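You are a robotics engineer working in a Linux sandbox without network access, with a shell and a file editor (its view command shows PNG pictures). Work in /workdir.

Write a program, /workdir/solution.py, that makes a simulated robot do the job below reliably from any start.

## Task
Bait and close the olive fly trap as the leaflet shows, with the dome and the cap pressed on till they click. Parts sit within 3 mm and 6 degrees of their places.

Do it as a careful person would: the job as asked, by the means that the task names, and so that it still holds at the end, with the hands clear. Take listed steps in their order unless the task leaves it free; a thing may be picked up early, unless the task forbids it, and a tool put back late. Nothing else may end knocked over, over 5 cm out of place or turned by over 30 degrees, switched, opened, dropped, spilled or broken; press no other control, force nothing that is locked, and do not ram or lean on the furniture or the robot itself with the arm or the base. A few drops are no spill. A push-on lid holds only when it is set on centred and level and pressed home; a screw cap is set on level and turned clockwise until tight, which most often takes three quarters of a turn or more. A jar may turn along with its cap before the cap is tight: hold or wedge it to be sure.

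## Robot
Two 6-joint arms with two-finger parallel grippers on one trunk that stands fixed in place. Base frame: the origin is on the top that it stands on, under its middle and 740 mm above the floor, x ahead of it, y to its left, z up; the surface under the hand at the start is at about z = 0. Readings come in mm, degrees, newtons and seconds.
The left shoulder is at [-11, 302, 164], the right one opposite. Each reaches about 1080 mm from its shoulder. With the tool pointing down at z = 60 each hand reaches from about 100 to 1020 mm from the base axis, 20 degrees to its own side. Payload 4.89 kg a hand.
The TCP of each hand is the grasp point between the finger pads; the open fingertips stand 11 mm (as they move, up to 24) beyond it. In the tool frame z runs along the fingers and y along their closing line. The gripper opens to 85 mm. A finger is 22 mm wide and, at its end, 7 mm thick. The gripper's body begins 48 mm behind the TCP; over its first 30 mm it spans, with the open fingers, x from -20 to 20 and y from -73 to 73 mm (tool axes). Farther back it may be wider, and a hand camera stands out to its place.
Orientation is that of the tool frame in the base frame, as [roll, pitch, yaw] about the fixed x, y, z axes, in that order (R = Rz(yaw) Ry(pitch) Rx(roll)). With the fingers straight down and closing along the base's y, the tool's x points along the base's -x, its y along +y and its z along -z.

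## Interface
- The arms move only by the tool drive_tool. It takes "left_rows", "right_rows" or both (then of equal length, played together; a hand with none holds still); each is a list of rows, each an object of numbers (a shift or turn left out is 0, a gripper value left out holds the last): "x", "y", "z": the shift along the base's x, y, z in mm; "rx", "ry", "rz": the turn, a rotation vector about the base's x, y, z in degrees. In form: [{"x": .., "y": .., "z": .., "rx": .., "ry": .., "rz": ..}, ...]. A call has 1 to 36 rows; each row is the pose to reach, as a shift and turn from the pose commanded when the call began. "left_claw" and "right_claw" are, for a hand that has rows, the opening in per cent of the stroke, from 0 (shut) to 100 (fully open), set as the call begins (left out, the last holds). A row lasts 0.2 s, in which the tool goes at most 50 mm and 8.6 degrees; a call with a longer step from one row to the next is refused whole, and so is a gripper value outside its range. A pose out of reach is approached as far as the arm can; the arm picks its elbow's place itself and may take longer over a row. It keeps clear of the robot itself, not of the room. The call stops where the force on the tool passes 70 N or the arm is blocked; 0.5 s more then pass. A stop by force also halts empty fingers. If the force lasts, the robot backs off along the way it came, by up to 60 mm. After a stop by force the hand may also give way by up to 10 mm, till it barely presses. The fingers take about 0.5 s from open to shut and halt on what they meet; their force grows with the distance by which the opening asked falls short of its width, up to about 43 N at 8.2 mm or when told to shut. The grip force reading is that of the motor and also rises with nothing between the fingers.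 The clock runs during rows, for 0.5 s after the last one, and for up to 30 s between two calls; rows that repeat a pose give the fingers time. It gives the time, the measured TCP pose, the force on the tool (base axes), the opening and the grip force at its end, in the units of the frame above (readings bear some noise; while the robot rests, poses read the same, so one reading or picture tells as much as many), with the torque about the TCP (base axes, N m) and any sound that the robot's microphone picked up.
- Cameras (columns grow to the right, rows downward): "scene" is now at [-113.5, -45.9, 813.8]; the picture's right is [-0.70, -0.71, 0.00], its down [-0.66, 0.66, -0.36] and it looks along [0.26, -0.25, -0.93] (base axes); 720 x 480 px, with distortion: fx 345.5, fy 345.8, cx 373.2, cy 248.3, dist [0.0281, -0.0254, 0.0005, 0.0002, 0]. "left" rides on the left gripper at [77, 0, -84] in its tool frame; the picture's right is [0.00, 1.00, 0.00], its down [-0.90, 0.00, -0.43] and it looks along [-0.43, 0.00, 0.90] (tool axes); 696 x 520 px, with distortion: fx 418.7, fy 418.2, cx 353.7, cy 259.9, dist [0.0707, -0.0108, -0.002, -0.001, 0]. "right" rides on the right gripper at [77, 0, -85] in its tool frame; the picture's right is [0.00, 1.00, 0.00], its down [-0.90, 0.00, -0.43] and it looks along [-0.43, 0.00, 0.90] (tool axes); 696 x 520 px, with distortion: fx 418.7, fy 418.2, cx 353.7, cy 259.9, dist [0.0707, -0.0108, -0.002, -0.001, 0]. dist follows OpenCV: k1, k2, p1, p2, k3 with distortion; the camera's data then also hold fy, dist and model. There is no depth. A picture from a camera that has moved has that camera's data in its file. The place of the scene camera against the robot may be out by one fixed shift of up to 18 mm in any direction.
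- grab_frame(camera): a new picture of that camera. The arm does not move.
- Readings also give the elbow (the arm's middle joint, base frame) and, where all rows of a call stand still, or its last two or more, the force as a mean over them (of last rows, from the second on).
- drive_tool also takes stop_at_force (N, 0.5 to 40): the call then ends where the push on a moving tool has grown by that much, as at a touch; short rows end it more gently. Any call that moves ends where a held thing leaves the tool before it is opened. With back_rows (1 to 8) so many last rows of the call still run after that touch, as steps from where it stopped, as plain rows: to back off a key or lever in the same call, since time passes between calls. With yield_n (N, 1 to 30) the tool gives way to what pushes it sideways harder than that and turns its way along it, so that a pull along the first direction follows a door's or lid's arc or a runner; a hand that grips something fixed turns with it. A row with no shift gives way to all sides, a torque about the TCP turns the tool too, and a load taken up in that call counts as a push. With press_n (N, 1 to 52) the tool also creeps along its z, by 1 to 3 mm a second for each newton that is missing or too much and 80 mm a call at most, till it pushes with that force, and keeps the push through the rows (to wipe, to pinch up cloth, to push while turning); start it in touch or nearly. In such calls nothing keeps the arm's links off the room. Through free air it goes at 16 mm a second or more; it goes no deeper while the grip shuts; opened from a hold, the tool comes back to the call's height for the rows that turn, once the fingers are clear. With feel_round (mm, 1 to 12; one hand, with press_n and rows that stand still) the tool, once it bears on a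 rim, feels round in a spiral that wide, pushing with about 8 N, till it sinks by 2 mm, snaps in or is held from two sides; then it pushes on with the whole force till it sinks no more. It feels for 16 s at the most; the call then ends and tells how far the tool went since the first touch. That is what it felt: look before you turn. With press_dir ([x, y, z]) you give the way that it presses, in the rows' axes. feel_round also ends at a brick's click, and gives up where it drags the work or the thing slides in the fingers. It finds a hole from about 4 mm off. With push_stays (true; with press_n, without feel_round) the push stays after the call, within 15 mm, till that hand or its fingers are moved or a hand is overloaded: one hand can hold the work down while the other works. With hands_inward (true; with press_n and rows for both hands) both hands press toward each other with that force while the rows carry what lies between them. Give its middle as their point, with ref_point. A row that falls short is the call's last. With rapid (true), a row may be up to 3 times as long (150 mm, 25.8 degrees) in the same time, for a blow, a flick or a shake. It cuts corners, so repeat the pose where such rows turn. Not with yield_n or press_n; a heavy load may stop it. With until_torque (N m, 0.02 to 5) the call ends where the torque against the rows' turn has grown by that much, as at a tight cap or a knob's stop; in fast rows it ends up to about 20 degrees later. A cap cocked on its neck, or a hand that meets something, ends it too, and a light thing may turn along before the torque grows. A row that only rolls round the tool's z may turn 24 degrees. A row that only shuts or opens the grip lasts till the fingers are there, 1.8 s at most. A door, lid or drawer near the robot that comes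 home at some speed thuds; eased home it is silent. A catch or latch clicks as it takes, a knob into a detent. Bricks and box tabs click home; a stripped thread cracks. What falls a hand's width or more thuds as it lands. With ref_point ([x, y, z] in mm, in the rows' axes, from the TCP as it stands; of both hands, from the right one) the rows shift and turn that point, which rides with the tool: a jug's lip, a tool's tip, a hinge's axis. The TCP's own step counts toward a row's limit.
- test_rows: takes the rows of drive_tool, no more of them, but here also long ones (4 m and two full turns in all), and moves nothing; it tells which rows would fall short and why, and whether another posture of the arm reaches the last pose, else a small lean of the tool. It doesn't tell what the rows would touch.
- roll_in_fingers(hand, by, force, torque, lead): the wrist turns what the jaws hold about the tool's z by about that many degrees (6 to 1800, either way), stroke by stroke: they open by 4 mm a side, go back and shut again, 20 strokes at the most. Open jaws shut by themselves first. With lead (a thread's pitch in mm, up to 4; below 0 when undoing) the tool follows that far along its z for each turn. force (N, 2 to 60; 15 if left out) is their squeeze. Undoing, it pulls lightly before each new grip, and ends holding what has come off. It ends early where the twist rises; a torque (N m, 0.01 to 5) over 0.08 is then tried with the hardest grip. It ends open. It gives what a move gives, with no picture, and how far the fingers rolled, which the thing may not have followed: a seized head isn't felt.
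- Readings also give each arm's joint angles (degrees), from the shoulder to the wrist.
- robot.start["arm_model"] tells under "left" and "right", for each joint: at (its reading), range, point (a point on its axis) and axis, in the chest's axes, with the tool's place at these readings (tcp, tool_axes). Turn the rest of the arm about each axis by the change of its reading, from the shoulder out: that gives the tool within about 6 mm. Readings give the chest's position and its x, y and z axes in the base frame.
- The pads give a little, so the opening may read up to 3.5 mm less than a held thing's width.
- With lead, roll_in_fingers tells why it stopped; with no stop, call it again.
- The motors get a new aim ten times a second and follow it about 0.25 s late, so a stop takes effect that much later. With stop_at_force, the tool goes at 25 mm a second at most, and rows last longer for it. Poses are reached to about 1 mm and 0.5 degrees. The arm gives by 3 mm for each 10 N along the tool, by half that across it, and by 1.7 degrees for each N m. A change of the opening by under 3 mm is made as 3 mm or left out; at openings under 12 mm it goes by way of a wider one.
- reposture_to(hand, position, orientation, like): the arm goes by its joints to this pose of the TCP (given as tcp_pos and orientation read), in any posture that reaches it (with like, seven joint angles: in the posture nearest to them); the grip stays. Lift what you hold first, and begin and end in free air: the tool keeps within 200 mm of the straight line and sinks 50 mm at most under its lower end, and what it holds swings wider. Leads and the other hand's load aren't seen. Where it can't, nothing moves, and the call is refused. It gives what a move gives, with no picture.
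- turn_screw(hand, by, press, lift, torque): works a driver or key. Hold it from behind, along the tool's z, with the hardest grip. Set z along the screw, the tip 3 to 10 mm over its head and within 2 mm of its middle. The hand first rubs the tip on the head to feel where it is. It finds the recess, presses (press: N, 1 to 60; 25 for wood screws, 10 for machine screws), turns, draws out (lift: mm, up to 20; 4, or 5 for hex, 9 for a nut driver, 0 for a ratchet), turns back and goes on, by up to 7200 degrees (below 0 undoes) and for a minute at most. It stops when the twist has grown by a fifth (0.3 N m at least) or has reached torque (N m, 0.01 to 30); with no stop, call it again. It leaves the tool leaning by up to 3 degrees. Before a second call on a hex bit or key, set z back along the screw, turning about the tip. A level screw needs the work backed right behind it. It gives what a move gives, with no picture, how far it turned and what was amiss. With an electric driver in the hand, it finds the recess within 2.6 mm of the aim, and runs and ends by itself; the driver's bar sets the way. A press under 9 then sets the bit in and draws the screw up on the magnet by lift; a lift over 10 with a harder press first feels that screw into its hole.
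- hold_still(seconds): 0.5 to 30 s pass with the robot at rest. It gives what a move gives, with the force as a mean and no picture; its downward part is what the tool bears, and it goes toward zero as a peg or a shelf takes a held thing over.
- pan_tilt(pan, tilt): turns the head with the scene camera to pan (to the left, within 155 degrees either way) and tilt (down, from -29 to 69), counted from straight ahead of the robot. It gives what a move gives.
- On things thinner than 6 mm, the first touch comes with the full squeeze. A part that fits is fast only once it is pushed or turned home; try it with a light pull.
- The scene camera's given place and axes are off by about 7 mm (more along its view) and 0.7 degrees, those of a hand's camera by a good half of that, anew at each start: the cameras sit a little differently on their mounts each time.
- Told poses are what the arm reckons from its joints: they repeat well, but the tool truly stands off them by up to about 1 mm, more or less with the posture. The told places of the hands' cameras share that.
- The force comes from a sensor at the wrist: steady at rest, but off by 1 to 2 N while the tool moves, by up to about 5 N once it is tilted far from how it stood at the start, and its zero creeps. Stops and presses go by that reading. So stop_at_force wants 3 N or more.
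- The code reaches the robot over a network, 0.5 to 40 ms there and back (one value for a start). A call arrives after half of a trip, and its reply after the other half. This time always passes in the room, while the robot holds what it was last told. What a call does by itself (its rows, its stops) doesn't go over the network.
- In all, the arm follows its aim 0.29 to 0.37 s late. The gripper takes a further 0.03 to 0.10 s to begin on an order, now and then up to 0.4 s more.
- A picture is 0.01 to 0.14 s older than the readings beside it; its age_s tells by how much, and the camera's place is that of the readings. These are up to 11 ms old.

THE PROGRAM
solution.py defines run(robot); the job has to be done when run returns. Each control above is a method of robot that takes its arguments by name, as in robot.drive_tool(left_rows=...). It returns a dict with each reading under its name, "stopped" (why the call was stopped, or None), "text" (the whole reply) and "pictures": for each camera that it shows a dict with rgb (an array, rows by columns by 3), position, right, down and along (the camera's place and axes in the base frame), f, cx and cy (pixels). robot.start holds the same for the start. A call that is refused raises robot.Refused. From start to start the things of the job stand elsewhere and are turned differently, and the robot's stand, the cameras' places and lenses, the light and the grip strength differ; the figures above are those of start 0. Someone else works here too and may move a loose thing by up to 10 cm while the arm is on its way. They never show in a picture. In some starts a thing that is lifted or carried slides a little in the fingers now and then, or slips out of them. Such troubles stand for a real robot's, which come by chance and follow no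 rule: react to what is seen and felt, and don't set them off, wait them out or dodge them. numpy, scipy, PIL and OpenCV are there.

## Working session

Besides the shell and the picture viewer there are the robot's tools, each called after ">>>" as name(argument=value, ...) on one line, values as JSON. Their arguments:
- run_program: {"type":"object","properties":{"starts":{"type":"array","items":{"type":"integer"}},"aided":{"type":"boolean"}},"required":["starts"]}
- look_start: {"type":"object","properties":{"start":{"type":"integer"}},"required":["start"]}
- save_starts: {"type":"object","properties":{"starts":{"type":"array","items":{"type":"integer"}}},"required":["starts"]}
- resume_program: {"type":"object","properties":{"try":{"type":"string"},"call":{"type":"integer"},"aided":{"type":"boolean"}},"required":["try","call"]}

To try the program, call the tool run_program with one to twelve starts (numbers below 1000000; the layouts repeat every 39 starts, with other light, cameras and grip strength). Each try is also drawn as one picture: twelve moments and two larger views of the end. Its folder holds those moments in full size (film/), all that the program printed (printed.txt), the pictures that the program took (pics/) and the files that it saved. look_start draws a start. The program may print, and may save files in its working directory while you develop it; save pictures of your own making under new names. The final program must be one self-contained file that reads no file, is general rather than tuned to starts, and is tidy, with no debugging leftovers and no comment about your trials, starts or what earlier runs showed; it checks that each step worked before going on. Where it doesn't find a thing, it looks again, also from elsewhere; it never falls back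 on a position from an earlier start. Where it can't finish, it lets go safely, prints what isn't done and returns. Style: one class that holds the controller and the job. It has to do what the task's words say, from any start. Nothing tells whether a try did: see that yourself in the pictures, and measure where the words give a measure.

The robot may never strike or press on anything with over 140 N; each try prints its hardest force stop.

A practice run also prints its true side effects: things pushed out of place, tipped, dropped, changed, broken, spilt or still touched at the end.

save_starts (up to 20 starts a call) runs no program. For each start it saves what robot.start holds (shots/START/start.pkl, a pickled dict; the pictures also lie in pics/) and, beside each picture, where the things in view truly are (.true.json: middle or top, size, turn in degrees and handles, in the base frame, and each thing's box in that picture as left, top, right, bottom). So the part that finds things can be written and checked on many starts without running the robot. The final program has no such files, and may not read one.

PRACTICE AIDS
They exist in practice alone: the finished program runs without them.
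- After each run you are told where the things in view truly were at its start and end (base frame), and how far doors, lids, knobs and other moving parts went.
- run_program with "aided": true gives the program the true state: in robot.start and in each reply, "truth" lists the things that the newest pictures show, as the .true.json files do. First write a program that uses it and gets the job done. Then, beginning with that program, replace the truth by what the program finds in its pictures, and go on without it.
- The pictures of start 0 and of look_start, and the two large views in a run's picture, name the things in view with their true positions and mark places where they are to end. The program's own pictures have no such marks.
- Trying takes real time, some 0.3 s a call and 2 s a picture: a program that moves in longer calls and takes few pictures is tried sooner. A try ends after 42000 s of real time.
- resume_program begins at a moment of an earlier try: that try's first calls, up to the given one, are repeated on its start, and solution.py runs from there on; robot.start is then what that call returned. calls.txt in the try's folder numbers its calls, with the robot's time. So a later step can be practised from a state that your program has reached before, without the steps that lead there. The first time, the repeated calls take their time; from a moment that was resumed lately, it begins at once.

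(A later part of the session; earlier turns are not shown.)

View /workdir/dev/sheet.jpg

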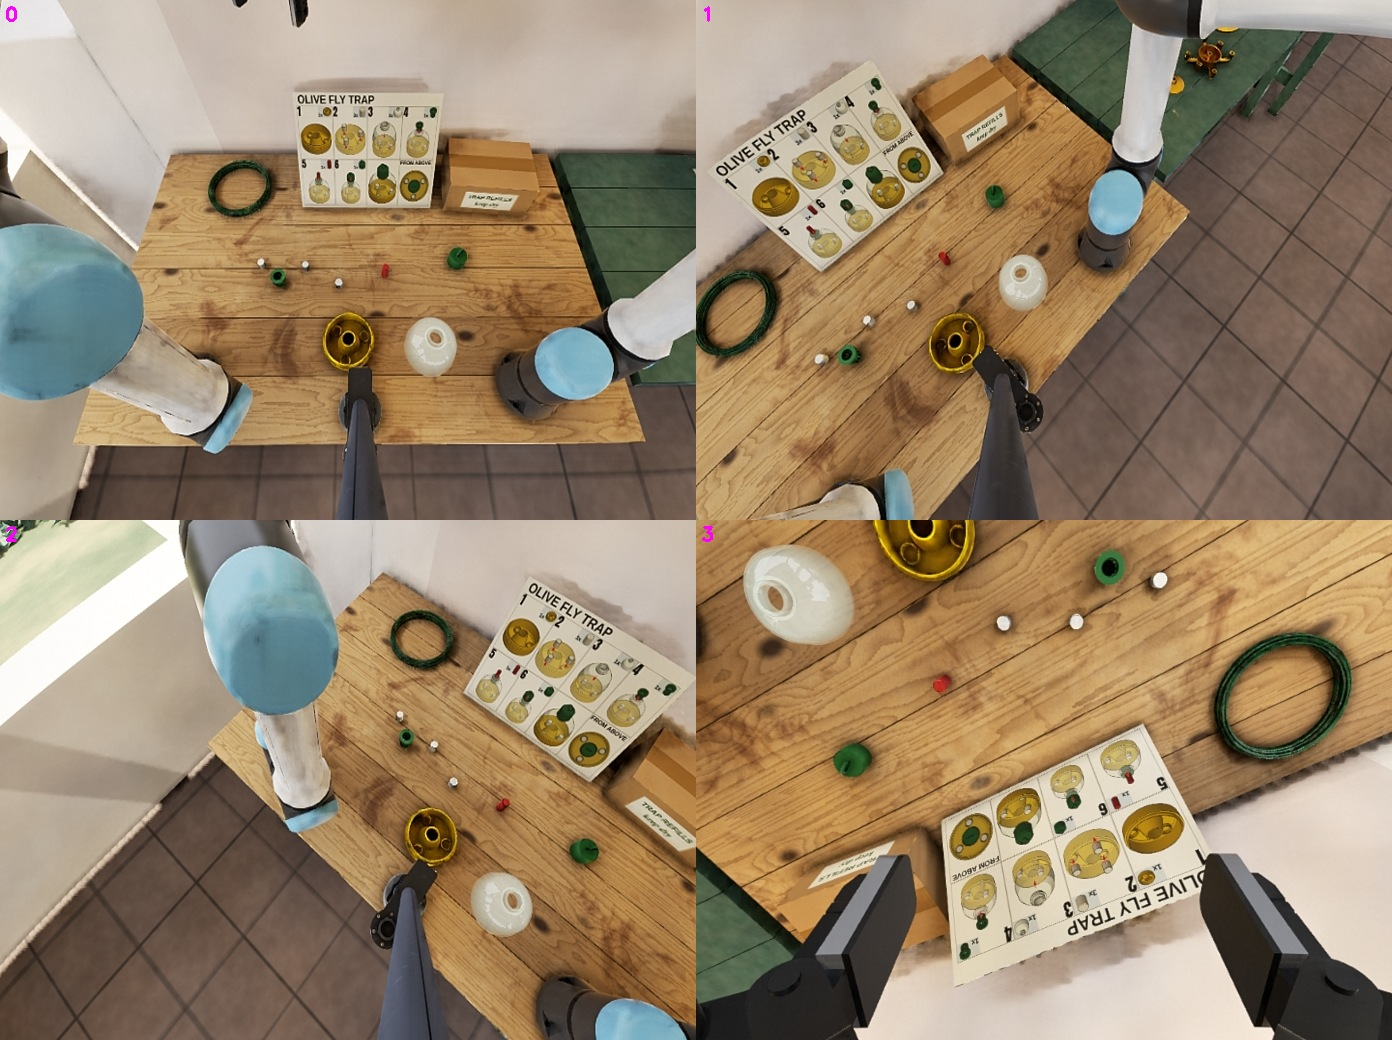

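>>> run_program(starts=[43,44,45,46,47,48,49,50,51,52,53,54], aided=true)

```text
start 43: the program ran to its end; ended at 17 s after 12 calls; force stops 0; side effects: none; picture: runs/012_start43/film.png
truly, at the start (base frame, mm): fly trap bowl middle [242.0, -217.0, 22.0], turned -54.0 degrees; bait tablet middle [102.0, -177.0, 11.0], turned -143.0 degrees; bait tablet middle [5.0, -121.0, 11.0], turned -37.0 degrees; bait tablet middle [260.0, 60.0, 11.0], turned 95.0 degrees; lure basket middle [248.0, -12.0, 19.0], turned -153.0 degrees; scent lure middle [383.0, -324.0, 22.0], turned 16.0 degrees; clear trap dome middle [419.0, -130.0, 48.0], turned -3.0 degrees; hanger cap middle [440.0, -444.0, 29.0], turned -165.0 degrees; leaflet middle [536.0, 42.0, 133.0], turned -45.0 degrees
truly, at the end (base frame, mm): fly trap bowl middle [242.0, -217.0, 22.0], turned -54.0 degrees; bait tablet middle [102.0, -177.0, 11.0], turned -143.0 degrees; bait tablet middle [5.0, -121.0, 11.0], turned -37.0 degrees; bait tablet middle [260.0, 60.0, 11.0], turned 95.0 degrees; lure basket middle [248.0, -12.0, 19.0], turned -153.0 degrees; scent lure middle [383.0, -324.0, 22.0], turned 16.0 degrees; clear trap dome middle [419.0, -130.0, 48.0], turned -3.0 degrees; hanger cap middle [440.0, -444.0, 29.0], turned -165.0 degrees

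start 44: the program ran to its end; ended at 17 s after 12 calls; force stops 0; side effects: none; picture: runs/012_start44/film.png
truly, at the start (base frame, mm): fly trap bowl middle [243.0, 108.0, 22.0], turned 177.0 degrees; bait tablet middle [247.0, -18.0, 11.0], turned 135.0 degrees; bait tablet middle [224.0, -188.0, 11.0], turned 81.0 degrees; bait tablet middle [322.0, -215.0, 11.0], turned -56.0 degrees; lure basket middle [376.0, -177.0, 19.0], turned 1.0 degrees; clear trap dome middle [344.0, -473.0, 48.0], turned -90.0 degrees; hanger cap middle [443.0, -328.0, 29.0], turned 17.0 degrees; leaflet middle [658.0, -194.0, 133.0], turned -88.0 degrees; taped carton of refills middle [630.0, -610.0, 55.0], turned -95.0 degrees; coil of garden wire middle [630.0, 200.0, 10.0], turned -90.0 degrees
truly, at the end (base frame, mm): fly trap bowl middle [243.0, 108.0, 22.0], turned 177.0 degrees; bait tablet middle [247.0, -18.0, 11.0], turned 135.0 degrees; bait tablet middle [224.0, -188.0, 11.0], turned 81.0 degrees; bait tablet middle [322.0, -215.0, 11.0], turned -56.0 degrees; lure basket middle [376.0, -177.0, 19.0], turned 1.0 degrees; scent lure middle [210.0, -296.0, 22.0], turned -83.0 degrees; clear trap dome middle [344.0, -473.0, 48.0], turned -90.0 degrees; hanger cap middle [443.0, -328.0, 29.0], turned 17.0 degrees

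start 45: the program ran to its end; ended at 19 s after 12 calls; force stops 0; side effects: none; picture: runs/012_start45/film.png
truly, at the start (base frame, mm): fly trap bowl middle [190.0, 85.0, 22.0], turned -95.0 degrees; bait tablet middle [273.0, 199.0, 11.0], turned -52.0 degrees; bait tablet middle [326.0, 225.0, 11.0], turned 92.0 degrees; bait tablet middle [78.0, 108.0, 11.0], turned 15.0 degrees; lure basket middle [299.0, 314.0, 19.0], turned 75.0 degrees; scent lure middle [196.0, -53.0, 22.0], turned 112.0 degrees; clear trap dome middle [139.0, -160.0, 48.0], turned -10.0 degrees; hanger cap middle [293.0, -214.0, 29.0], turned 100.0 degrees; leaflet middle [628.0, 122.0, 133.0], turned -84.0 degrees; coil of garden wire middle [630.0, 500.0, 10.0], turned -90.0 degrees
truly, at the end (base frame, mm): fly trap bowl middle [190.0, 85.0, 22.0], turned -95.0 degrees; bait tablet middle [273.0, 199.0, 11.0], turned -52.0 degrees; bait tablet middle [326.0, 225.0, 11.0], turned 92.0 degrees; bait tablet middle [78.0, 108.0, 11.0], turned 15.0 degrees; lure basket middle [299.0, 314.0, 19.0], turned 75.0 degrees; scent lure middle [196.0, -53.0, 22.0], turned 112.0 degrees; clear trap dome middle [139.0, -160.0, 48.0], turned -10.0 degrees; hanger cap middle [293.0, -214.0, 29.0], turned 100.0 degrees

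start 46: the program ran to its end; ended at 16 s after 12 calls; force stops 0; side effects: none; picture: runs/012_start46/film.png
truly, at the start (base frame, mm): fly trap bowl middle [454.0, -215.0, 22.0], turned 78.0 degrees; bait tablet middle [301.0, -124.0, 11.0], turned -174.0 degrees; bait tablet middle [336.0, 158.0, 11.0], turned 15.0 degrees; bait tablet middle [203.0, -213.0, 11.0], turned 169.0 degrees; lure basket middle [269.0, -40.0, 19.0], turned -178.0 degrees; scent lure middle [246.0, -161.0, 22.0], turned 94.0 degrees; clear trap dome middle [219.0, -369.0, 48.0], turned 45.0 degrees; hanger cap middle [446.0, -402.0, 29.0], turned 90.0 degrees; leaflet middle [657.0, -115.0, 133.0], turned -87.0 degrees; taped carton of refills middle [630.0, -510.0, 55.0], turned -95.0 degrees; coil of garden wire middle [630.0, 300.0, 10.0], turned -90.0 degrees
truly, at the end (base frame, mm): fly trap bowl middle [454.0, -215.0, 22.0], turned 78.0 degrees; bait tablet middle [301.0, -124.0, 11.0], turned -174.0 degrees; bait tablet middle [336.0, 158.0, 11.0], turned 15.0 degrees; bait tablet middle [203.0, -213.0, 11.0], turned 169.0 degrees; lure basket middle [269.0, -40.0, 19.0], turned -178.0 degrees; scent lure middle [246.0, -161.0, 22.0], turned 94.0 degrees; clear trap dome middle [264.0, -449.0, 48.0], turned 59.0 degrees; hanger cap middle [446.0, -402.0, 29.0], turned 90.0 degrees

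start 47: the program ran to its end; ended at 17 s after 12 calls; force stops 0; side effects: none; picture: runs/012_start47/film.png
truly, at the start (base frame, mm): fly trap bowl middle [274.0, -166.0, 22.0], turned -111.0 degrees; bait tablet middle [323.0, -37.0, 11.0], turned -143.0 degrees; bait tablet middle [125.0, -116.0, 11.0], turned 89.0 degrees; bait tablet middle [115.0, 81.0, 11.0], turned -24.0 degrees; lure basket middle [181.0, -273.0, 19.0], turned -96.0 degrees; scent lure middle [-20.0, -188.0, 22.0], turned -158.0 degrees; clear trap dome middle [477.0, -261.0, 48.0], turned 40.0 degrees; hanger cap middle [374.0, -425.0, 29.0], turned -82.0 degrees; leaflet middle [496.0, 68.0, 133.0], turned -44.0 degrees; taped carton of refills middle [806.0, -269.0, 55.0], turned -50.0 degrees
truly, at the end (base frame, mm): fly trap bowl middle [274.0, -166.0, 22.0], turned -111.0 degrees; bait tablet middle [323.0, -37.0, 11.0], turned -143.0 degrees; bait tablet middle [125.0, -116.0, 11.0], turned 89.0 degrees; bait tablet middle [115.0, 81.0, 11.0], turned -24.0 degrees; lure basket middle [181.0, -273.0, 19.0], turned -96.0 degrees; scent lure middle [-20.0, -188.0, 22.0], turned -158.0 degrees; clear trap dome middle [477.0, -261.0, 48.0], turned 40.0 degrees; hanger cap middle [374.0, -425.0, 29.0], turned -82.0 degrees

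start 48: the program ran to its end; ended at 16 s after 12 calls; force stops 0; side effects: none; picture: runs/012_start48/film.png
truly, at the start (base frame, mm): fly trap bowl middle [267.0, -223.0, 22.0], turned -42.0 degrees; bait tablet middle [273.0, 11.0, 11.0], turned -111.0 degrees; bait tablet middle [270.0, -76.0, 11.0], turned 63.0 degrees; lure basket middle [17.0, -98.0, 19.0], turned 32.0 degrees; scent lure middle [143.0, -50.0, 22.0], turned -175.0 degrees; clear trap dome middle [375.0, -362.0, 48.0], turned -106.0 degrees; hanger cap middle [496.0, -503.0, 29.0], turned 109.0 degrees; leaflet middle [524.0, 13.0, 133.0], turned -35.0 degrees
truly, at the end (base frame, mm): fly trap bowl middle [267.0, -223.0, 22.0], turned -42.0 degrees; bait tablet middle [174.0, -288.0, 11.0], turned -135.0 degrees; bait tablet middle [273.0, 11.0, 11.0], turned -111.0 degrees; bait tablet middle [270.0, -76.0, 11.0], turned 63.0 degrees; lure basket middle [17.0, -98.0, 19.0], turned 32.0 degrees; scent lure middle [143.0, -50.0, 22.0], turned -175.0 degrees; clear trap dome middle [375.0, -362.0, 48.0], turned -106.0 degrees; hanger cap middle [496.0, -503.0, 29.0], turned 109.0 degrees

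start 49: the program ran to its end; ended at 17 s after 12 calls; force stops 0; side effects: none; picture: runs/012_start49/film.png
truly, at the start (base frame, mm): fly trap bowl middle [229.0, -12.0, 22.0], turned 56.0 degrees; bait tablet middle [329.0, -251.0, 11.0], turned 163.0 degrees; bait tablet middle [190.0, -129.0, 11.0], turned 122.0 degrees; bait tablet middle [116.0, -223.0, 11.0], turned 121.0 degrees; lure basket middle [3.0, -129.0, 19.0], turned 40.0 degrees; scent lure middle [335.0, -194.0, 22.0], turned -10.0 degrees; clear trap dome middle [542.0, -496.0, 48.0], turned 23.0 degrees; hanger cap middle [596.0, -333.0, 29.0], turned -178.0 degrees; leaflet middle [553.0, 31.0, 133.0], turned -45.0 degrees
truly, at the end (base frame, mm): fly trap bowl middle [229.0, -12.0, 22.0], turned 56.0 degrees; bait tablet middle [329.0, -251.0, 11.0], turned 163.0 degrees; bait tablet middle [190.0, -129.0, 11.0], turned 122.0 degrees; bait tablet middle [116.0, -223.0, 11.0], turned 121.0 degrees; lure basket middle [3.0, -129.0, 19.0], turned 40.0 degrees; scent lure middle [335.0, -194.0, 22.0], turned -10.0 degrees; clear trap dome middle [542.0, -496.0, 48.0], turned 23.0 degrees; hanger cap middle [596.0, -333.0, 29.0], turned -178.0 degrees

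start 50: the program ran to its end; ended at 17 s after 12 calls; force stops 0; side effects: none; picture: runs/012_start50/film.png
truly, at the start (base frame, mm): fly trap bowl middle [270.0, -166.0, 22.0], turned -35.0 degrees; bait tablet middle [194.0, -91.0, 11.0], turned -137.0 degrees; bait tablet middle [138.0, -295.0, 11.0], turned -109.0 degrees; bait tablet middle [174.0, -32.0, 11.0], turned 13.0 degrees; lure basket middle [100.0, -174.0, 19.0], turned -127.0 degrees; scent lure middle [451.0, -291.0, 22.0], turned -8.0 degrees; clear trap dome middle [328.0, -385.0, 48.0], turned 148.0 degrees; hanger cap middle [609.0, -292.0, 29.0], turned -135.0 degrees; leaflet middle [516.0, 39.0, 133.0], turned -40.0 degrees
truly, at the end (base frame, mm): fly trap bowl middle [270.0, -166.0, 22.0], turned -35.0 degrees; bait tablet middle [194.0, -91.0, 11.0], turned -137.0 degrees; bait tablet middle [138.0, -295.0, 11.0], turned -109.0 degrees; bait tablet middle [174.0, -32.0, 11.0], turned 13.0 degrees; lure basket middle [100.0, -174.0, 19.0], turned -127.0 degrees; scent lure middle [451.0, -291.0, 22.0], turned -8.0 degrees; clear trap dome middle [328.0, -385.0, 48.0], turned 148.0 degrees; hanger cap middle [609.0, -292.0, 29.0], turned -135.0 degrees

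start 51: the program ran to its end; ended at 21 s after 12 calls; force stops 0; side effects: none; picture: runs/012_start51/film.png
truly, at the start (base frame, mm): fly trap bowl middle [384.0, 281.0, 22.0], turned -129.0 degrees; bait tablet middle [146.0, 138.0, 11.0], turned 102.0 degrees; bait tablet middle [258.0, 310.0, 11.0], turned -10.0 degrees; lure basket middle [117.0, 226.0, 19.0], turned -114.0 degrees; scent lure middle [201.0, 122.0, 22.0], turned 10.0 degrees; clear trap dome middle [169.0, -43.0, 48.0], turned 149.0 degrees; hanger cap middle [311.0, -169.0, 29.0], turned -154.0 degrees; leaflet middle [659.0, 218.0, 133.0], turned -91.0 degrees; taped carton of refills middle [630.0, -210.0, 55.0], turned -95.0 degrees; coil of garden wire middle [630.0, 600.0, 10.0], turned -90.0 degrees
truly, at the end (base frame, mm): fly trap bowl middle [384.0, 281.0, 22.0], turned -129.0 degrees; bait tablet middle [146.0, 138.0, 11.0], turned 102.0 degrees; bait tablet middle [295.0, 400.0, 11.0], turned -89.0 degrees; bait tablet middle [258.0, 310.0, 11.0], turned -10.0 degrees; lure basket middle [117.0, 226.0, 19.0], turned -114.0 degrees; scent lure middle [201.0, 122.0, 22.0], turned 10.0 degrees; clear trap dome middle [169.0, -43.0, 48.0], turned 149.0 degrees; hanger cap middle [311.0, -169.0, 29.0], turned -154.0 degrees

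start 52: the program ran to its end; ended at 17 s after 12 calls; force stops 0; side effects: none; picture: runs/012_start52/film.png
truly, at the start (base frame, mm): fly trap bowl middle [298.0, -383.0, 22.0], turned 26.0 degrees; bait tablet middle [361.0, -33.0, 11.0], turned -11.0 degrees; bait tablet middle [254.0, -175.0, 11.0], turned 129.0 degrees; bait tablet middle [-3.0, -259.0, 11.0], turned 178.0 degrees; lure basket middle [263.0, 28.0, 19.0], turned -145.0 degrees; scent lure middle [219.0, -137.0, 22.0], turned -4.0 degrees; clear trap dome middle [447.0, -278.0, 48.0], turned -137.0 degrees; hanger cap middle [433.0, -456.0, 29.0], turned -151.0 degrees; leaflet middle [539.0, -18.0, 133.0], turned -45.0 degrees
truly, at the end (base frame, mm): fly trap bowl middle [298.0, -383.0, 22.0], turned 26.0 degrees; bait tablet middle [361.0, -33.0, 11.0], turned -11.0 degrees; bait tablet middle [254.0, -175.0, 11.0], turned 129.0 degrees; bait tablet middle [-3.0, -259.0, 11.0], turned 178.0 degrees; lure basket middle [263.0, 28.0, 19.0], turned -145.0 degrees; scent lure middle [219.0, -137.0, 22.0], turned -4.0 degrees; clear trap dome middle [447.0, -278.0, 48.0], turned -137.0 degrees; hanger cap middle [433.0, -456.0, 29.0], turned -151.0 degrees

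start 53: the program ran to its end; ended at 19 s after 12 calls; force stops 0; side effects: none; picture: runs/012_start53/film.png
truly, at the start (base frame, mm): fly trap bowl middle [423.0, -184.0, 22.0], turned 144.0 degrees; bait tablet middle [334.0, -44.0, 11.0], turned -97.0 degrees; bait tablet middle [25.0, -137.0, 11.0], turned -103.0 degrees; bait tablet middle [148.0, -230.0, 11.0], turned 96.0 degrees; lure basket middle [243.0, -300.0, 19.0], turned -35.0 degrees; scent lure middle [119.0, -186.0, 22.0], turned -55.0 degrees; clear trap dome middle [339.0, -419.0, 48.0], turned -166.0 degrees; hanger cap middle [248.0, -199.0, 29.0], turned -134.0 degrees; leaflet middle [519.0, 21.0, 133.0], turned -44.0 degrees; taped carton of refills middle [806.0, -269.0, 55.0], turned -50.0 degrees
truly, at the end (base frame, mm): fly trap bowl middle [423.0, -184.0, 22.0], turned 144.0 degrees; bait tablet middle [334.0, -44.0, 11.0], turned -97.0 degrees; bait tablet middle [25.0, -137.0, 11.0], turned -103.0 degrees; bait tablet middle [148.0, -230.0, 11.0], turned 96.0 degrees; lure basket middle [243.0, -300.0, 19.0], turned -35.0 degrees; scent lure middle [119.0, -186.0, 22.0], turned -55.0 degrees; clear trap dome middle [339.0, -419.0, 48.0], turned -166.0 degrees; hanger cap middle [248.0, -199.0, 29.0], turned -134.0 degrees

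start 54: the program ran to its end; ended at 17 s after 12 calls; force stops 0; side effects: none; picture: runs/012_start54/film.png
truly, at the start (base frame, mm): fly trap bowl middle [489.0, -221.0, 22.0], turned 117.0 degrees; bait tablet middle [376.0, -92.0, 11.0], turned -83.0 degrees; bait tablet middle [149.0, -118.0, 11.0], turned 95.0 degrees; bait tablet middle [50.0, -196.0, 11.0], turned -47.0 degrees; lure basket middle [78.0, -94.0, 19.0], turned 99.0 degrees; scent lure middle [229.0, -12.0, 22.0], turned -129.0 degrees; clear trap dome middle [263.0, -274.0, 48.0], turned 127.0 degrees; hanger cap middle [569.0, -391.0, 29.0], turned 135.0 degrees; leaflet middle [514.0, 62.0, 133.0], turned -44.0 degrees
truly, at the end (base frame, mm): fly trap bowl middle [489.0, -221.0, 22.0], turned 117.0 degrees; bait tablet middle [376.0, -92.0, 11.0], turned -83.0 degrees; bait tablet middle [149.0, -118.0, 11.0], turned 95.0 degrees; bait tablet middle [50.0, -196.0, 11.0], turned -47.0 degrees; lure basket middle [78.0, -94.0, 19.0], turned 99.0 degrees; scent lure middle [229.0, -12.0, 22.0], turned -129.0 degrees; clear trap dome middle [263.0, -274.0, 48.0], turned 127.0 degrees; hanger cap middle [569.0, -391.0, 29.0], turned 135.0 degrees
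```

>>> run_program(starts=[55,56,57,58,59,60,61,62,63,64,65,66], aided=true)

```text
start 55: the program ran to its end; ended at 17 s after 12 calls; force stops 0; side effects: none; picture: runs/013_start55/film.png
truly, at the start (base frame, mm): fly trap bowl middle [318.0, -425.0, 22.0], turned -96.0 degrees; bait tablet middle [195.0, -124.0, 11.0], turned -4.0 degrees; bait tablet middle [250.0, -77.0, 11.0], turned -38.0 degrees; lure basket middle [229.0, -201.0, 19.0], turned 60.0 degrees; scent lure middle [272.0, -9.0, 22.0], turned -7.0 degrees; clear trap dome middle [409.0, -168.0, 48.0], turned 155.0 degrees; hanger cap middle [443.0, -331.0, 29.0], turned 49.0 degrees; leaflet middle [530.0, 45.0, 133.0], turned -46.0 degrees; taped carton of refills middle [806.0, -269.0, 55.0], turned -50.0 degrees
truly, at the end (base frame, mm): fly trap bowl middle [318.0, -425.0, 22.0], turned -96.0 degrees; bait tablet middle [195.0, -124.0, 11.0], turned -4.0 degrees; bait tablet middle [222.0, -315.0, 11.0], turned 60.0 degrees; bait tablet middle [250.0, -77.0, 11.0], turned -38.0 degrees; lure basket middle [229.0, -201.0, 19.0], turned 60.0 degrees; scent lure middle [272.0, -9.0, 22.0], turned -7.0 degrees; clear trap dome middle [409.0, -168.0, 48.0], turned 155.0 degrees; hanger cap middle [443.0, -331.0, 29.0], turned 49.0 degrees

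start 56: the program ran to its end; ended at 22 s after 12 calls; force stops 0; side effects: none; picture: runs/013_start56/film.png
truly, at the start (base frame, mm): fly trap bowl middle [193.0, 193.0, 22.0], turned -169.0 degrees; bait tablet middle [351.0, 308.0, 11.0], turned -99.0 degrees; bait tablet middle [393.0, 376.0, 11.0], turned 157.0 degrees; lure basket middle [292.0, 482.0, 19.0], turned 163.0 degrees; scent lure middle [190.0, 315.0, 22.0], turned -139.0 degrees; clear trap dome middle [291.0, -50.0, 48.0], turned 178.0 degrees; hanger cap middle [375.0, 240.0, 29.0], turned 29.0 degrees; leaflet middle [606.0, 254.0, 133.0], turned -78.0 degrees; taped carton of refills middle [630.0, -210.0, 55.0], turned -95.0 degrees
truly, at the end (base frame, mm): fly trap bowl middle [193.0, 193.0, 22.0], turned -169.0 degrees; bait tablet middle [265.0, 381.0, 11.0], turned 33.0 degrees; bait tablet middle [351.0, 308.0, 11.0], turned -99.0 degrees; bait tablet middle [393.0, 376.0, 11.0], turned 157.0 degrees; lure basket middle [292.0, 482.0, 19.0], turned 163.0 degrees; scent lure middle [190.0, 315.0, 22.0], turned -139.0 degrees; clear trap dome middle [291.0, -50.0, 48.0], turned 178.0 degrees; hanger cap middle [375.0, 240.0, 29.0], turned 29.0 degrees

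start 57: the program ran to its end; ended at 16 s after 12 calls; force stops 0; side effects: none; picture: runs/013_start57/film.png
truly, at the start (base frame, mm): fly trap bowl middle [260.0, -216.0, 22.0], turned -40.0 degrees; bait tablet middle [312.0, -60.0, 11.0], turned -87.0 degrees; bait tablet middle [49.0, -127.0, 11.0], turned 148.0 degrees; bait tablet middle [124.0, -31.0, 11.0], turned 148.0 degrees; lure basket middle [210.0, -88.0, 19.0], turned 81.0 degrees; scent lure middle [122.0, -99.0, 22.0], turned -99.0 degrees; clear trap dome middle [429.0, -306.0, 48.0], turned -141.0 degrees; hanger cap middle [473.0, -463.0, 29.0], turned -96.0 degrees; leaflet middle [495.0, 32.0, 133.0], turned -48.0 degrees
truly, at the end (base frame, mm): fly trap bowl middle [260.0, -216.0, 22.0], turned -40.0 degrees; bait tablet middle [312.0, -60.0, 11.0], turned -87.0 degrees; bait tablet middle [49.0, -127.0, 11.0], turned 148.0 degrees; bait tablet middle [124.0, -31.0, 11.0], turned 148.0 degrees; lure basket middle [210.0, -88.0, 19.0], turned 81.0 degrees; scent lure middle [122.0, -99.0, 22.0], turned -99.0 degrees; clear trap dome middle [429.0, -306.0, 48.0], turned -141.0 degrees; hanger cap middle [473.0, -463.0, 29.0], turned -96.0 degrees

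start 58: the program ran to its end; ended at 17 s after 12 calls; force stops 0; side effects: none; picture: runs/013_start58/film.png
truly, at the start (base frame, mm): fly trap bowl middle [234.0, -225.0, 22.0], turned 117.0 degrees; bait tablet middle [397.0, -154.0, 11.0], turned -17.0 degrees; bait tablet middle [358.0, -327.0, 11.0], turned 18.0 degrees; lure basket middle [91.0, -95.0, 19.0], turned 98.0 degrees; scent lure middle [370.0, -104.0, 22.0], turned 118.0 degrees; clear trap dome middle [415.0, -519.0, 48.0], turned -149.0 degrees; hanger cap middle [539.0, -314.0, 29.0], turned -107.0 degrees; leaflet middle [502.0, 66.0, 133.0], turned -49.0 degrees
truly, at the end (base frame, mm): fly trap bowl middle [234.0, -225.0, 22.0], turned 117.0 degrees; bait tablet middle [397.0, -154.0, 11.0], turned -17.0 degrees; bait tablet middle [358.0, -327.0, 11.0], turned 18.0 degrees; bait tablet middle [162.0, -379.0, 11.0], turned -15.0 degrees; lure basket middle [91.0, -95.0, 19.0], turned 98.0 degrees; scent lure middle [370.0, -104.0, 22.0], turned 118.0 degrees; clear trap dome middle [415.0, -519.0, 48.0], turned -149.0 degrees; hanger cap middle [539.0, -314.0, 29.0], turned -107.0 degrees

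start 59: the program ran to its end; ended at 16 s after 12 calls; force stops 0; side effects: none; picture: runs/013_start59/film.png
truly, at the start (base frame, mm): fly trap bowl middle [188.0, -253.0, 22.0], turned 73.0 degrees; bait tablet middle [405.0, -285.0, 11.0], turned -73.0 degrees; bait tablet middle [247.0, 46.0, 11.0], turned 1.0 degrees; bait tablet middle [145.0, 47.0, 11.0], turned -70.0 degrees; lure basket middle [374.0, -128.0, 19.0], turned 67.0 degrees; scent lure middle [309.0, -139.0, 22.0], turned 136.0 degrees; clear trap dome middle [325.0, -411.0, 48.0], turned -109.0 degrees; hanger cap middle [559.0, -354.0, 29.0], turned -87.0 degrees; leaflet middle [514.0, 19.0, 133.0], turned -38.0 degrees
truly, at the end (base frame, mm): fly trap bowl middle [188.0, -253.0, 22.0], turned 73.0 degrees; bait tablet middle [405.0, -285.0, 11.0], turned -73.0 degrees; bait tablet middle [247.0, 46.0, 11.0], turned 1.0 degrees; bait tablet middle [145.0, 47.0, 11.0], turned -70.0 degrees; lure basket middle [374.0, -128.0, 19.0], turned 67.0 degrees; scent lure middle [309.0, -139.0, 22.0], turned 136.0 degrees; clear trap dome middle [325.0, -411.0, 48.0], turned -109.0 degrees; hanger cap middle [559.0, -354.0, 29.0], turned -87.0 degrees

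start 60: the program ran to its end; ended at 16 s after 12 calls; force stops 0; side effects: none; picture: runs/013_start60/film.png
truly, at the start (base frame, mm): fly trap bowl middle [245.0, -227.0, 22.0], turned -42.0 degrees; bait tablet middle [100.0, -178.0, 11.0], turned -138.0 degrees; bait tablet middle [159.0, -345.0, 11.0], turned 40.0 degrees; bait tablet middle [354.0, -156.0, 11.0], turned -31.0 degrees; lure basket middle [105.0, -42.0, 19.0], turned 60.0 degrees; scent lure middle [157.0, -282.0, 22.0], turned -38.0 degrees; clear trap dome middle [370.0, -446.0, 48.0], turned -96.0 degrees; hanger cap middle [299.0, -84.0, 29.0], turned 32.0 degrees; leaflet middle [445.0, 24.0, 133.0], turned -37.0 degrees
truly, at the end (base frame, mm): fly trap bowl middle [245.0, -227.0, 22.0], turned -42.0 degrees; bait tablet middle [100.0, -178.0, 11.0], turned -138.0 degrees; bait tablet middle [159.0, -345.0, 11.0], turned 40.0 degrees; bait tablet middle [354.0, -156.0, 11.0], turned -31.0 degrees; lure basket middle [105.0, -42.0, 19.0], turned 60.0 degrees; scent lure middle [157.0, -282.0, 22.0], turned -38.0 degrees; clear trap dome middle [370.0, -446.0, 48.0], turned -96.0 degrees; hanger cap middle [299.0, -84.0, 29.0], turned 32.0 degrees

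start 61: the program ran to its end; ended at 16 s after 12 calls; force stops 0; side effects: none; picture: runs/013_start61/film.png
truly, at the start (base frame, mm): fly trap bowl middle [197.0, -28.0, 22.0], turned 139.0 degrees; bait tablet middle [362.0, -130.0, 11.0], turned 175.0 degrees; bait tablet middle [276.0, -153.0, 11.0], turned 89.0 degrees; lure basket middle [78.0, -257.0, 19.0], turned -83.0 degrees; scent lure middle [267.0, -277.0, 22.0], turned -108.0 degrees; clear trap dome middle [426.0, -209.0, 48.0], turned 49.0 degrees; leaflet middle [496.0, 35.0, 133.0], turned -46.0 degrees
truly, at the end (base frame, mm): fly trap bowl middle [197.0, -28.0, 22.0], turned 139.0 degrees; bait tablet middle [362.0, -130.0, 11.0], turned 175.0 degrees; bait tablet middle [165.0, -327.0, 11.0], turned 75.0 degrees; bait tablet middle [276.0, -153.0, 11.0], turned 89.0 degrees; lure basket middle [78.0, -257.0, 19.0], turned -83.0 degrees; scent lure middle [267.0, -277.0, 22.0], turned -108.0 degrees; clear trap dome middle [426.0, -209.0, 48.0], turned 49.0 degrees; hanger cap middle [225.0, -371.0, 29.0], turned 166.0 degrees

start 62: the program ran to its end; ended at 17 s after 12 calls; force stops 0; side effects: none; picture: runs/013_start62/film.png
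truly, at the start (base frame, mm): fly trap bowl middle [256.0, -198.0, 22.0], turned -109.0 degrees; bait tablet middle [324.0, -73.0, 11.0], turned -2.0 degrees; bait tablet middle [84.0, -71.0, 11.0], turned 68.0 degrees; lure basket middle [175.0, -7.0, 19.0], turned -1.0 degrees; scent lure middle [421.0, -286.0, 22.0], turned 81.0 degrees; clear trap dome middle [332.0, -410.0, 48.0], turned -65.0 degrees; hanger cap middle [510.0, -338.0, 29.0], turned 115.0 degrees; leaflet middle [533.0, -14.0, 133.0], turned -49.0 degrees
truly, at the end (base frame, mm): fly trap bowl middle [256.0, -198.0, 22.0], turned -109.0 degrees; bait tablet middle [188.0, -314.0, 11.0], turned -146.0 degrees; bait tablet middle [324.0, -73.0, 11.0], turned -2.0 degrees; bait tablet middle [84.0, -71.0, 11.0], turned 68.0 degrees; lure basket middle [175.0, -7.0, 19.0], turned -1.0 degrees; scent lure middle [421.0, -286.0, 22.0], turned 81.0 degrees; clear trap dome middle [332.0, -410.0, 48.0], turned -65.0 degrees; hanger cap middle [510.0, -338.0, 29.0], turned 115.0 degrees

start 63: the program ran to its end; ended at 16 s after 12 calls; force stops 0; side effects: none; picture: runs/013_start63/film.png
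truly, at the start (base frame, mm): fly trap bowl middle [239.0, -393.0, 22.0], turned -36.0 degrees; bait tablet middle [116.0, -176.0, 11.0], turned 45.0 degrees; bait tablet middle [372.0, -255.0, 11.0], turned -179.0 degrees; bait tablet middle [183.0, -247.0, 11.0], turned 63.0 degrees; lure basket middle [286.0, -38.0, 19.0], turned 154.0 degrees; scent lure middle [284.0, -284.0, 22.0], turned 102.0 degrees; clear trap dome middle [542.0, -474.0, 48.0], turned -106.0 degrees; hanger cap middle [241.0, -124.0, 29.0], turned 94.0 degrees; leaflet middle [484.0, 56.0, 133.0], turned -47.0 degrees
truly, at the end (base frame, mm): fly trap bowl middle [239.0, -393.0, 22.0], turned -36.0 degrees; bait tablet middle [116.0, -176.0, 11.0], turned 45.0 degrees; bait tablet middle [372.0, -255.0, 11.0], turned -179.0 degrees; bait tablet middle [183.0, -247.0, 11.0], turned 63.0 degrees; lure basket middle [286.0, -38.0, 19.0], turned 154.0 degrees; scent lure middle [284.0, -284.0, 22.0], turned 102.0 degrees; clear trap dome middle [542.0, -474.0, 48.0], turned -106.0 degrees; hanger cap middle [241.0, -124.0, 29.0], turned 94.0 degrees

start 64: the program ran to its end; ended at 17 s after 12 calls; force stops 0; side effects: none; picture: runs/013_start64/film.png
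truly, at the start (base frame, mm): fly trap bowl middle [265.0, -306.0, 22.0], turned 14.0 degrees; bait tablet middle [37.0, -114.0, 11.0], turned -155.0 degrees; bait tablet middle [155.0, -23.0, 11.0], turned 101.0 degrees; bait tablet middle [80.0, -224.0, 11.0], turned 124.0 degrees; lure basket middle [196.0, -107.0, 19.0], turned 146.0 degrees; scent lure middle [69.0, -90.0, 22.0], turned -33.0 degrees; clear trap dome middle [391.0, -142.0, 48.0], turned 128.0 degrees; hanger cap middle [535.0, -260.0, 29.0], turned 159.0 degrees; leaflet middle [504.0, 35.0, 133.0], turned -45.0 degrees
truly, at the end (base frame, mm): fly trap bowl middle [265.0, -306.0, 22.0], turned 14.0 degrees; bait tablet middle [37.0, -114.0, 11.0], turned -155.0 degrees; bait tablet middle [155.0, -23.0, 11.0], turned 101.0 degrees; bait tablet middle [80.0, -224.0, 11.0], turned 124.0 degrees; lure basket middle [196.0, -107.0, 19.0], turned 146.0 degrees; scent lure middle [69.0, -90.0, 22.0], turned -33.0 degrees; clear trap dome middle [391.0, -142.0, 48.0], turned 128.0 degrees; hanger cap middle [535.0, -260.0, 29.0], turned 159.0 degrees

start 65: the program ran to its end; ended at 17 s after 12 calls; force stops 0; side effects: none; picture: runs/013_start65/film.png
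truly, at the start (base frame, mm): fly trap bowl middle [242.0, -204.0, 22.0], turned 34.0 degrees; bait tablet middle [288.0, -95.0, 11.0], turned 129.0 degrees; bait tablet middle [153.0, -108.0, 11.0], turned 68.0 degrees; lure basket middle [397.0, -151.0, 19.0], turned 79.0 degrees; scent lure middle [134.0, -54.0, 22.0], turned 66.0 degrees; clear trap dome middle [485.0, -370.0, 48.0], turned -107.0 degrees; hanger cap middle [386.0, -267.0, 29.0], turned 117.0 degrees; leaflet middle [473.0, 63.0, 133.0], turned -52.0 degrees; taped carton of refills middle [806.0, -269.0, 55.0], turned -50.0 degrees
truly, at the end (base frame, mm): fly trap bowl middle [242.0, -204.0, 22.0], turned 34.0 degrees; bait tablet middle [288.0, -95.0, 11.0], turned 129.0 degrees; bait tablet middle [253.0, -409.0, 11.0], turned 176.0 degrees; bait tablet middle [153.0, -108.0, 11.0], turned 68.0 degrees; lure basket middle [397.0, -151.0, 19.0], turned 79.0 degrees; scent lure middle [134.0, -54.0, 22.0], turned 66.0 degrees; clear trap dome middle [485.0, -370.0, 48.0], turned -107.0 degrees; hanger cap middle [386.0, -267.0, 29.0], turned 117.0 degrees

start 66: the program ran to its end; ended at 16 s after 12 calls; force stops 0; side effects: none; picture: runs/013_start66/film.png
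truly, at the start (base frame, mm): fly trap bowl middle [190.0, -301.0, 22.0], turned 0.0 degrees; bait tablet middle [211.0, -53.0, 11.0], turned -103.0 degrees; bait tablet middle [249.0, -29.0, 11.0], turned 106.0 degrees; bait tablet middle [77.0, -222.0, 11.0], turned -174.0 degrees; lure basket middle [49.0, -76.0, 19.0], turned 81.0 degrees; scent lure middle [199.0, -139.0, 22.0], turned -26.0 degrees; clear trap dome middle [390.0, -103.0, 48.0], turned 41.0 degrees; leaflet middle [509.0, 45.0, 133.0], turned -46.0 degrees
truly, at the end (base frame, mm): fly trap bowl middle [190.0, -301.0, 22.0], turned 0.0 degrees; bait tablet middle [211.0, -53.0, 11.0], turned -103.0 degrees; bait tablet middle [249.0, -29.0, 11.0], turned 106.0 degrees; bait tablet middle [77.0, -222.0, 11.0], turned -174.0 degrees; lure basket middle [49.0, -76.0, 19.0], turned 81.0 degrees; scent lure middle [199.0, -139.0, 22.0], turned -26.0 degrees; clear trap dome middle [390.0, -103.0, 48.0], turned 41.0 degrees; hanger cap middle [316.0, -437.0, 29.0], turned 127.0 degrees
```

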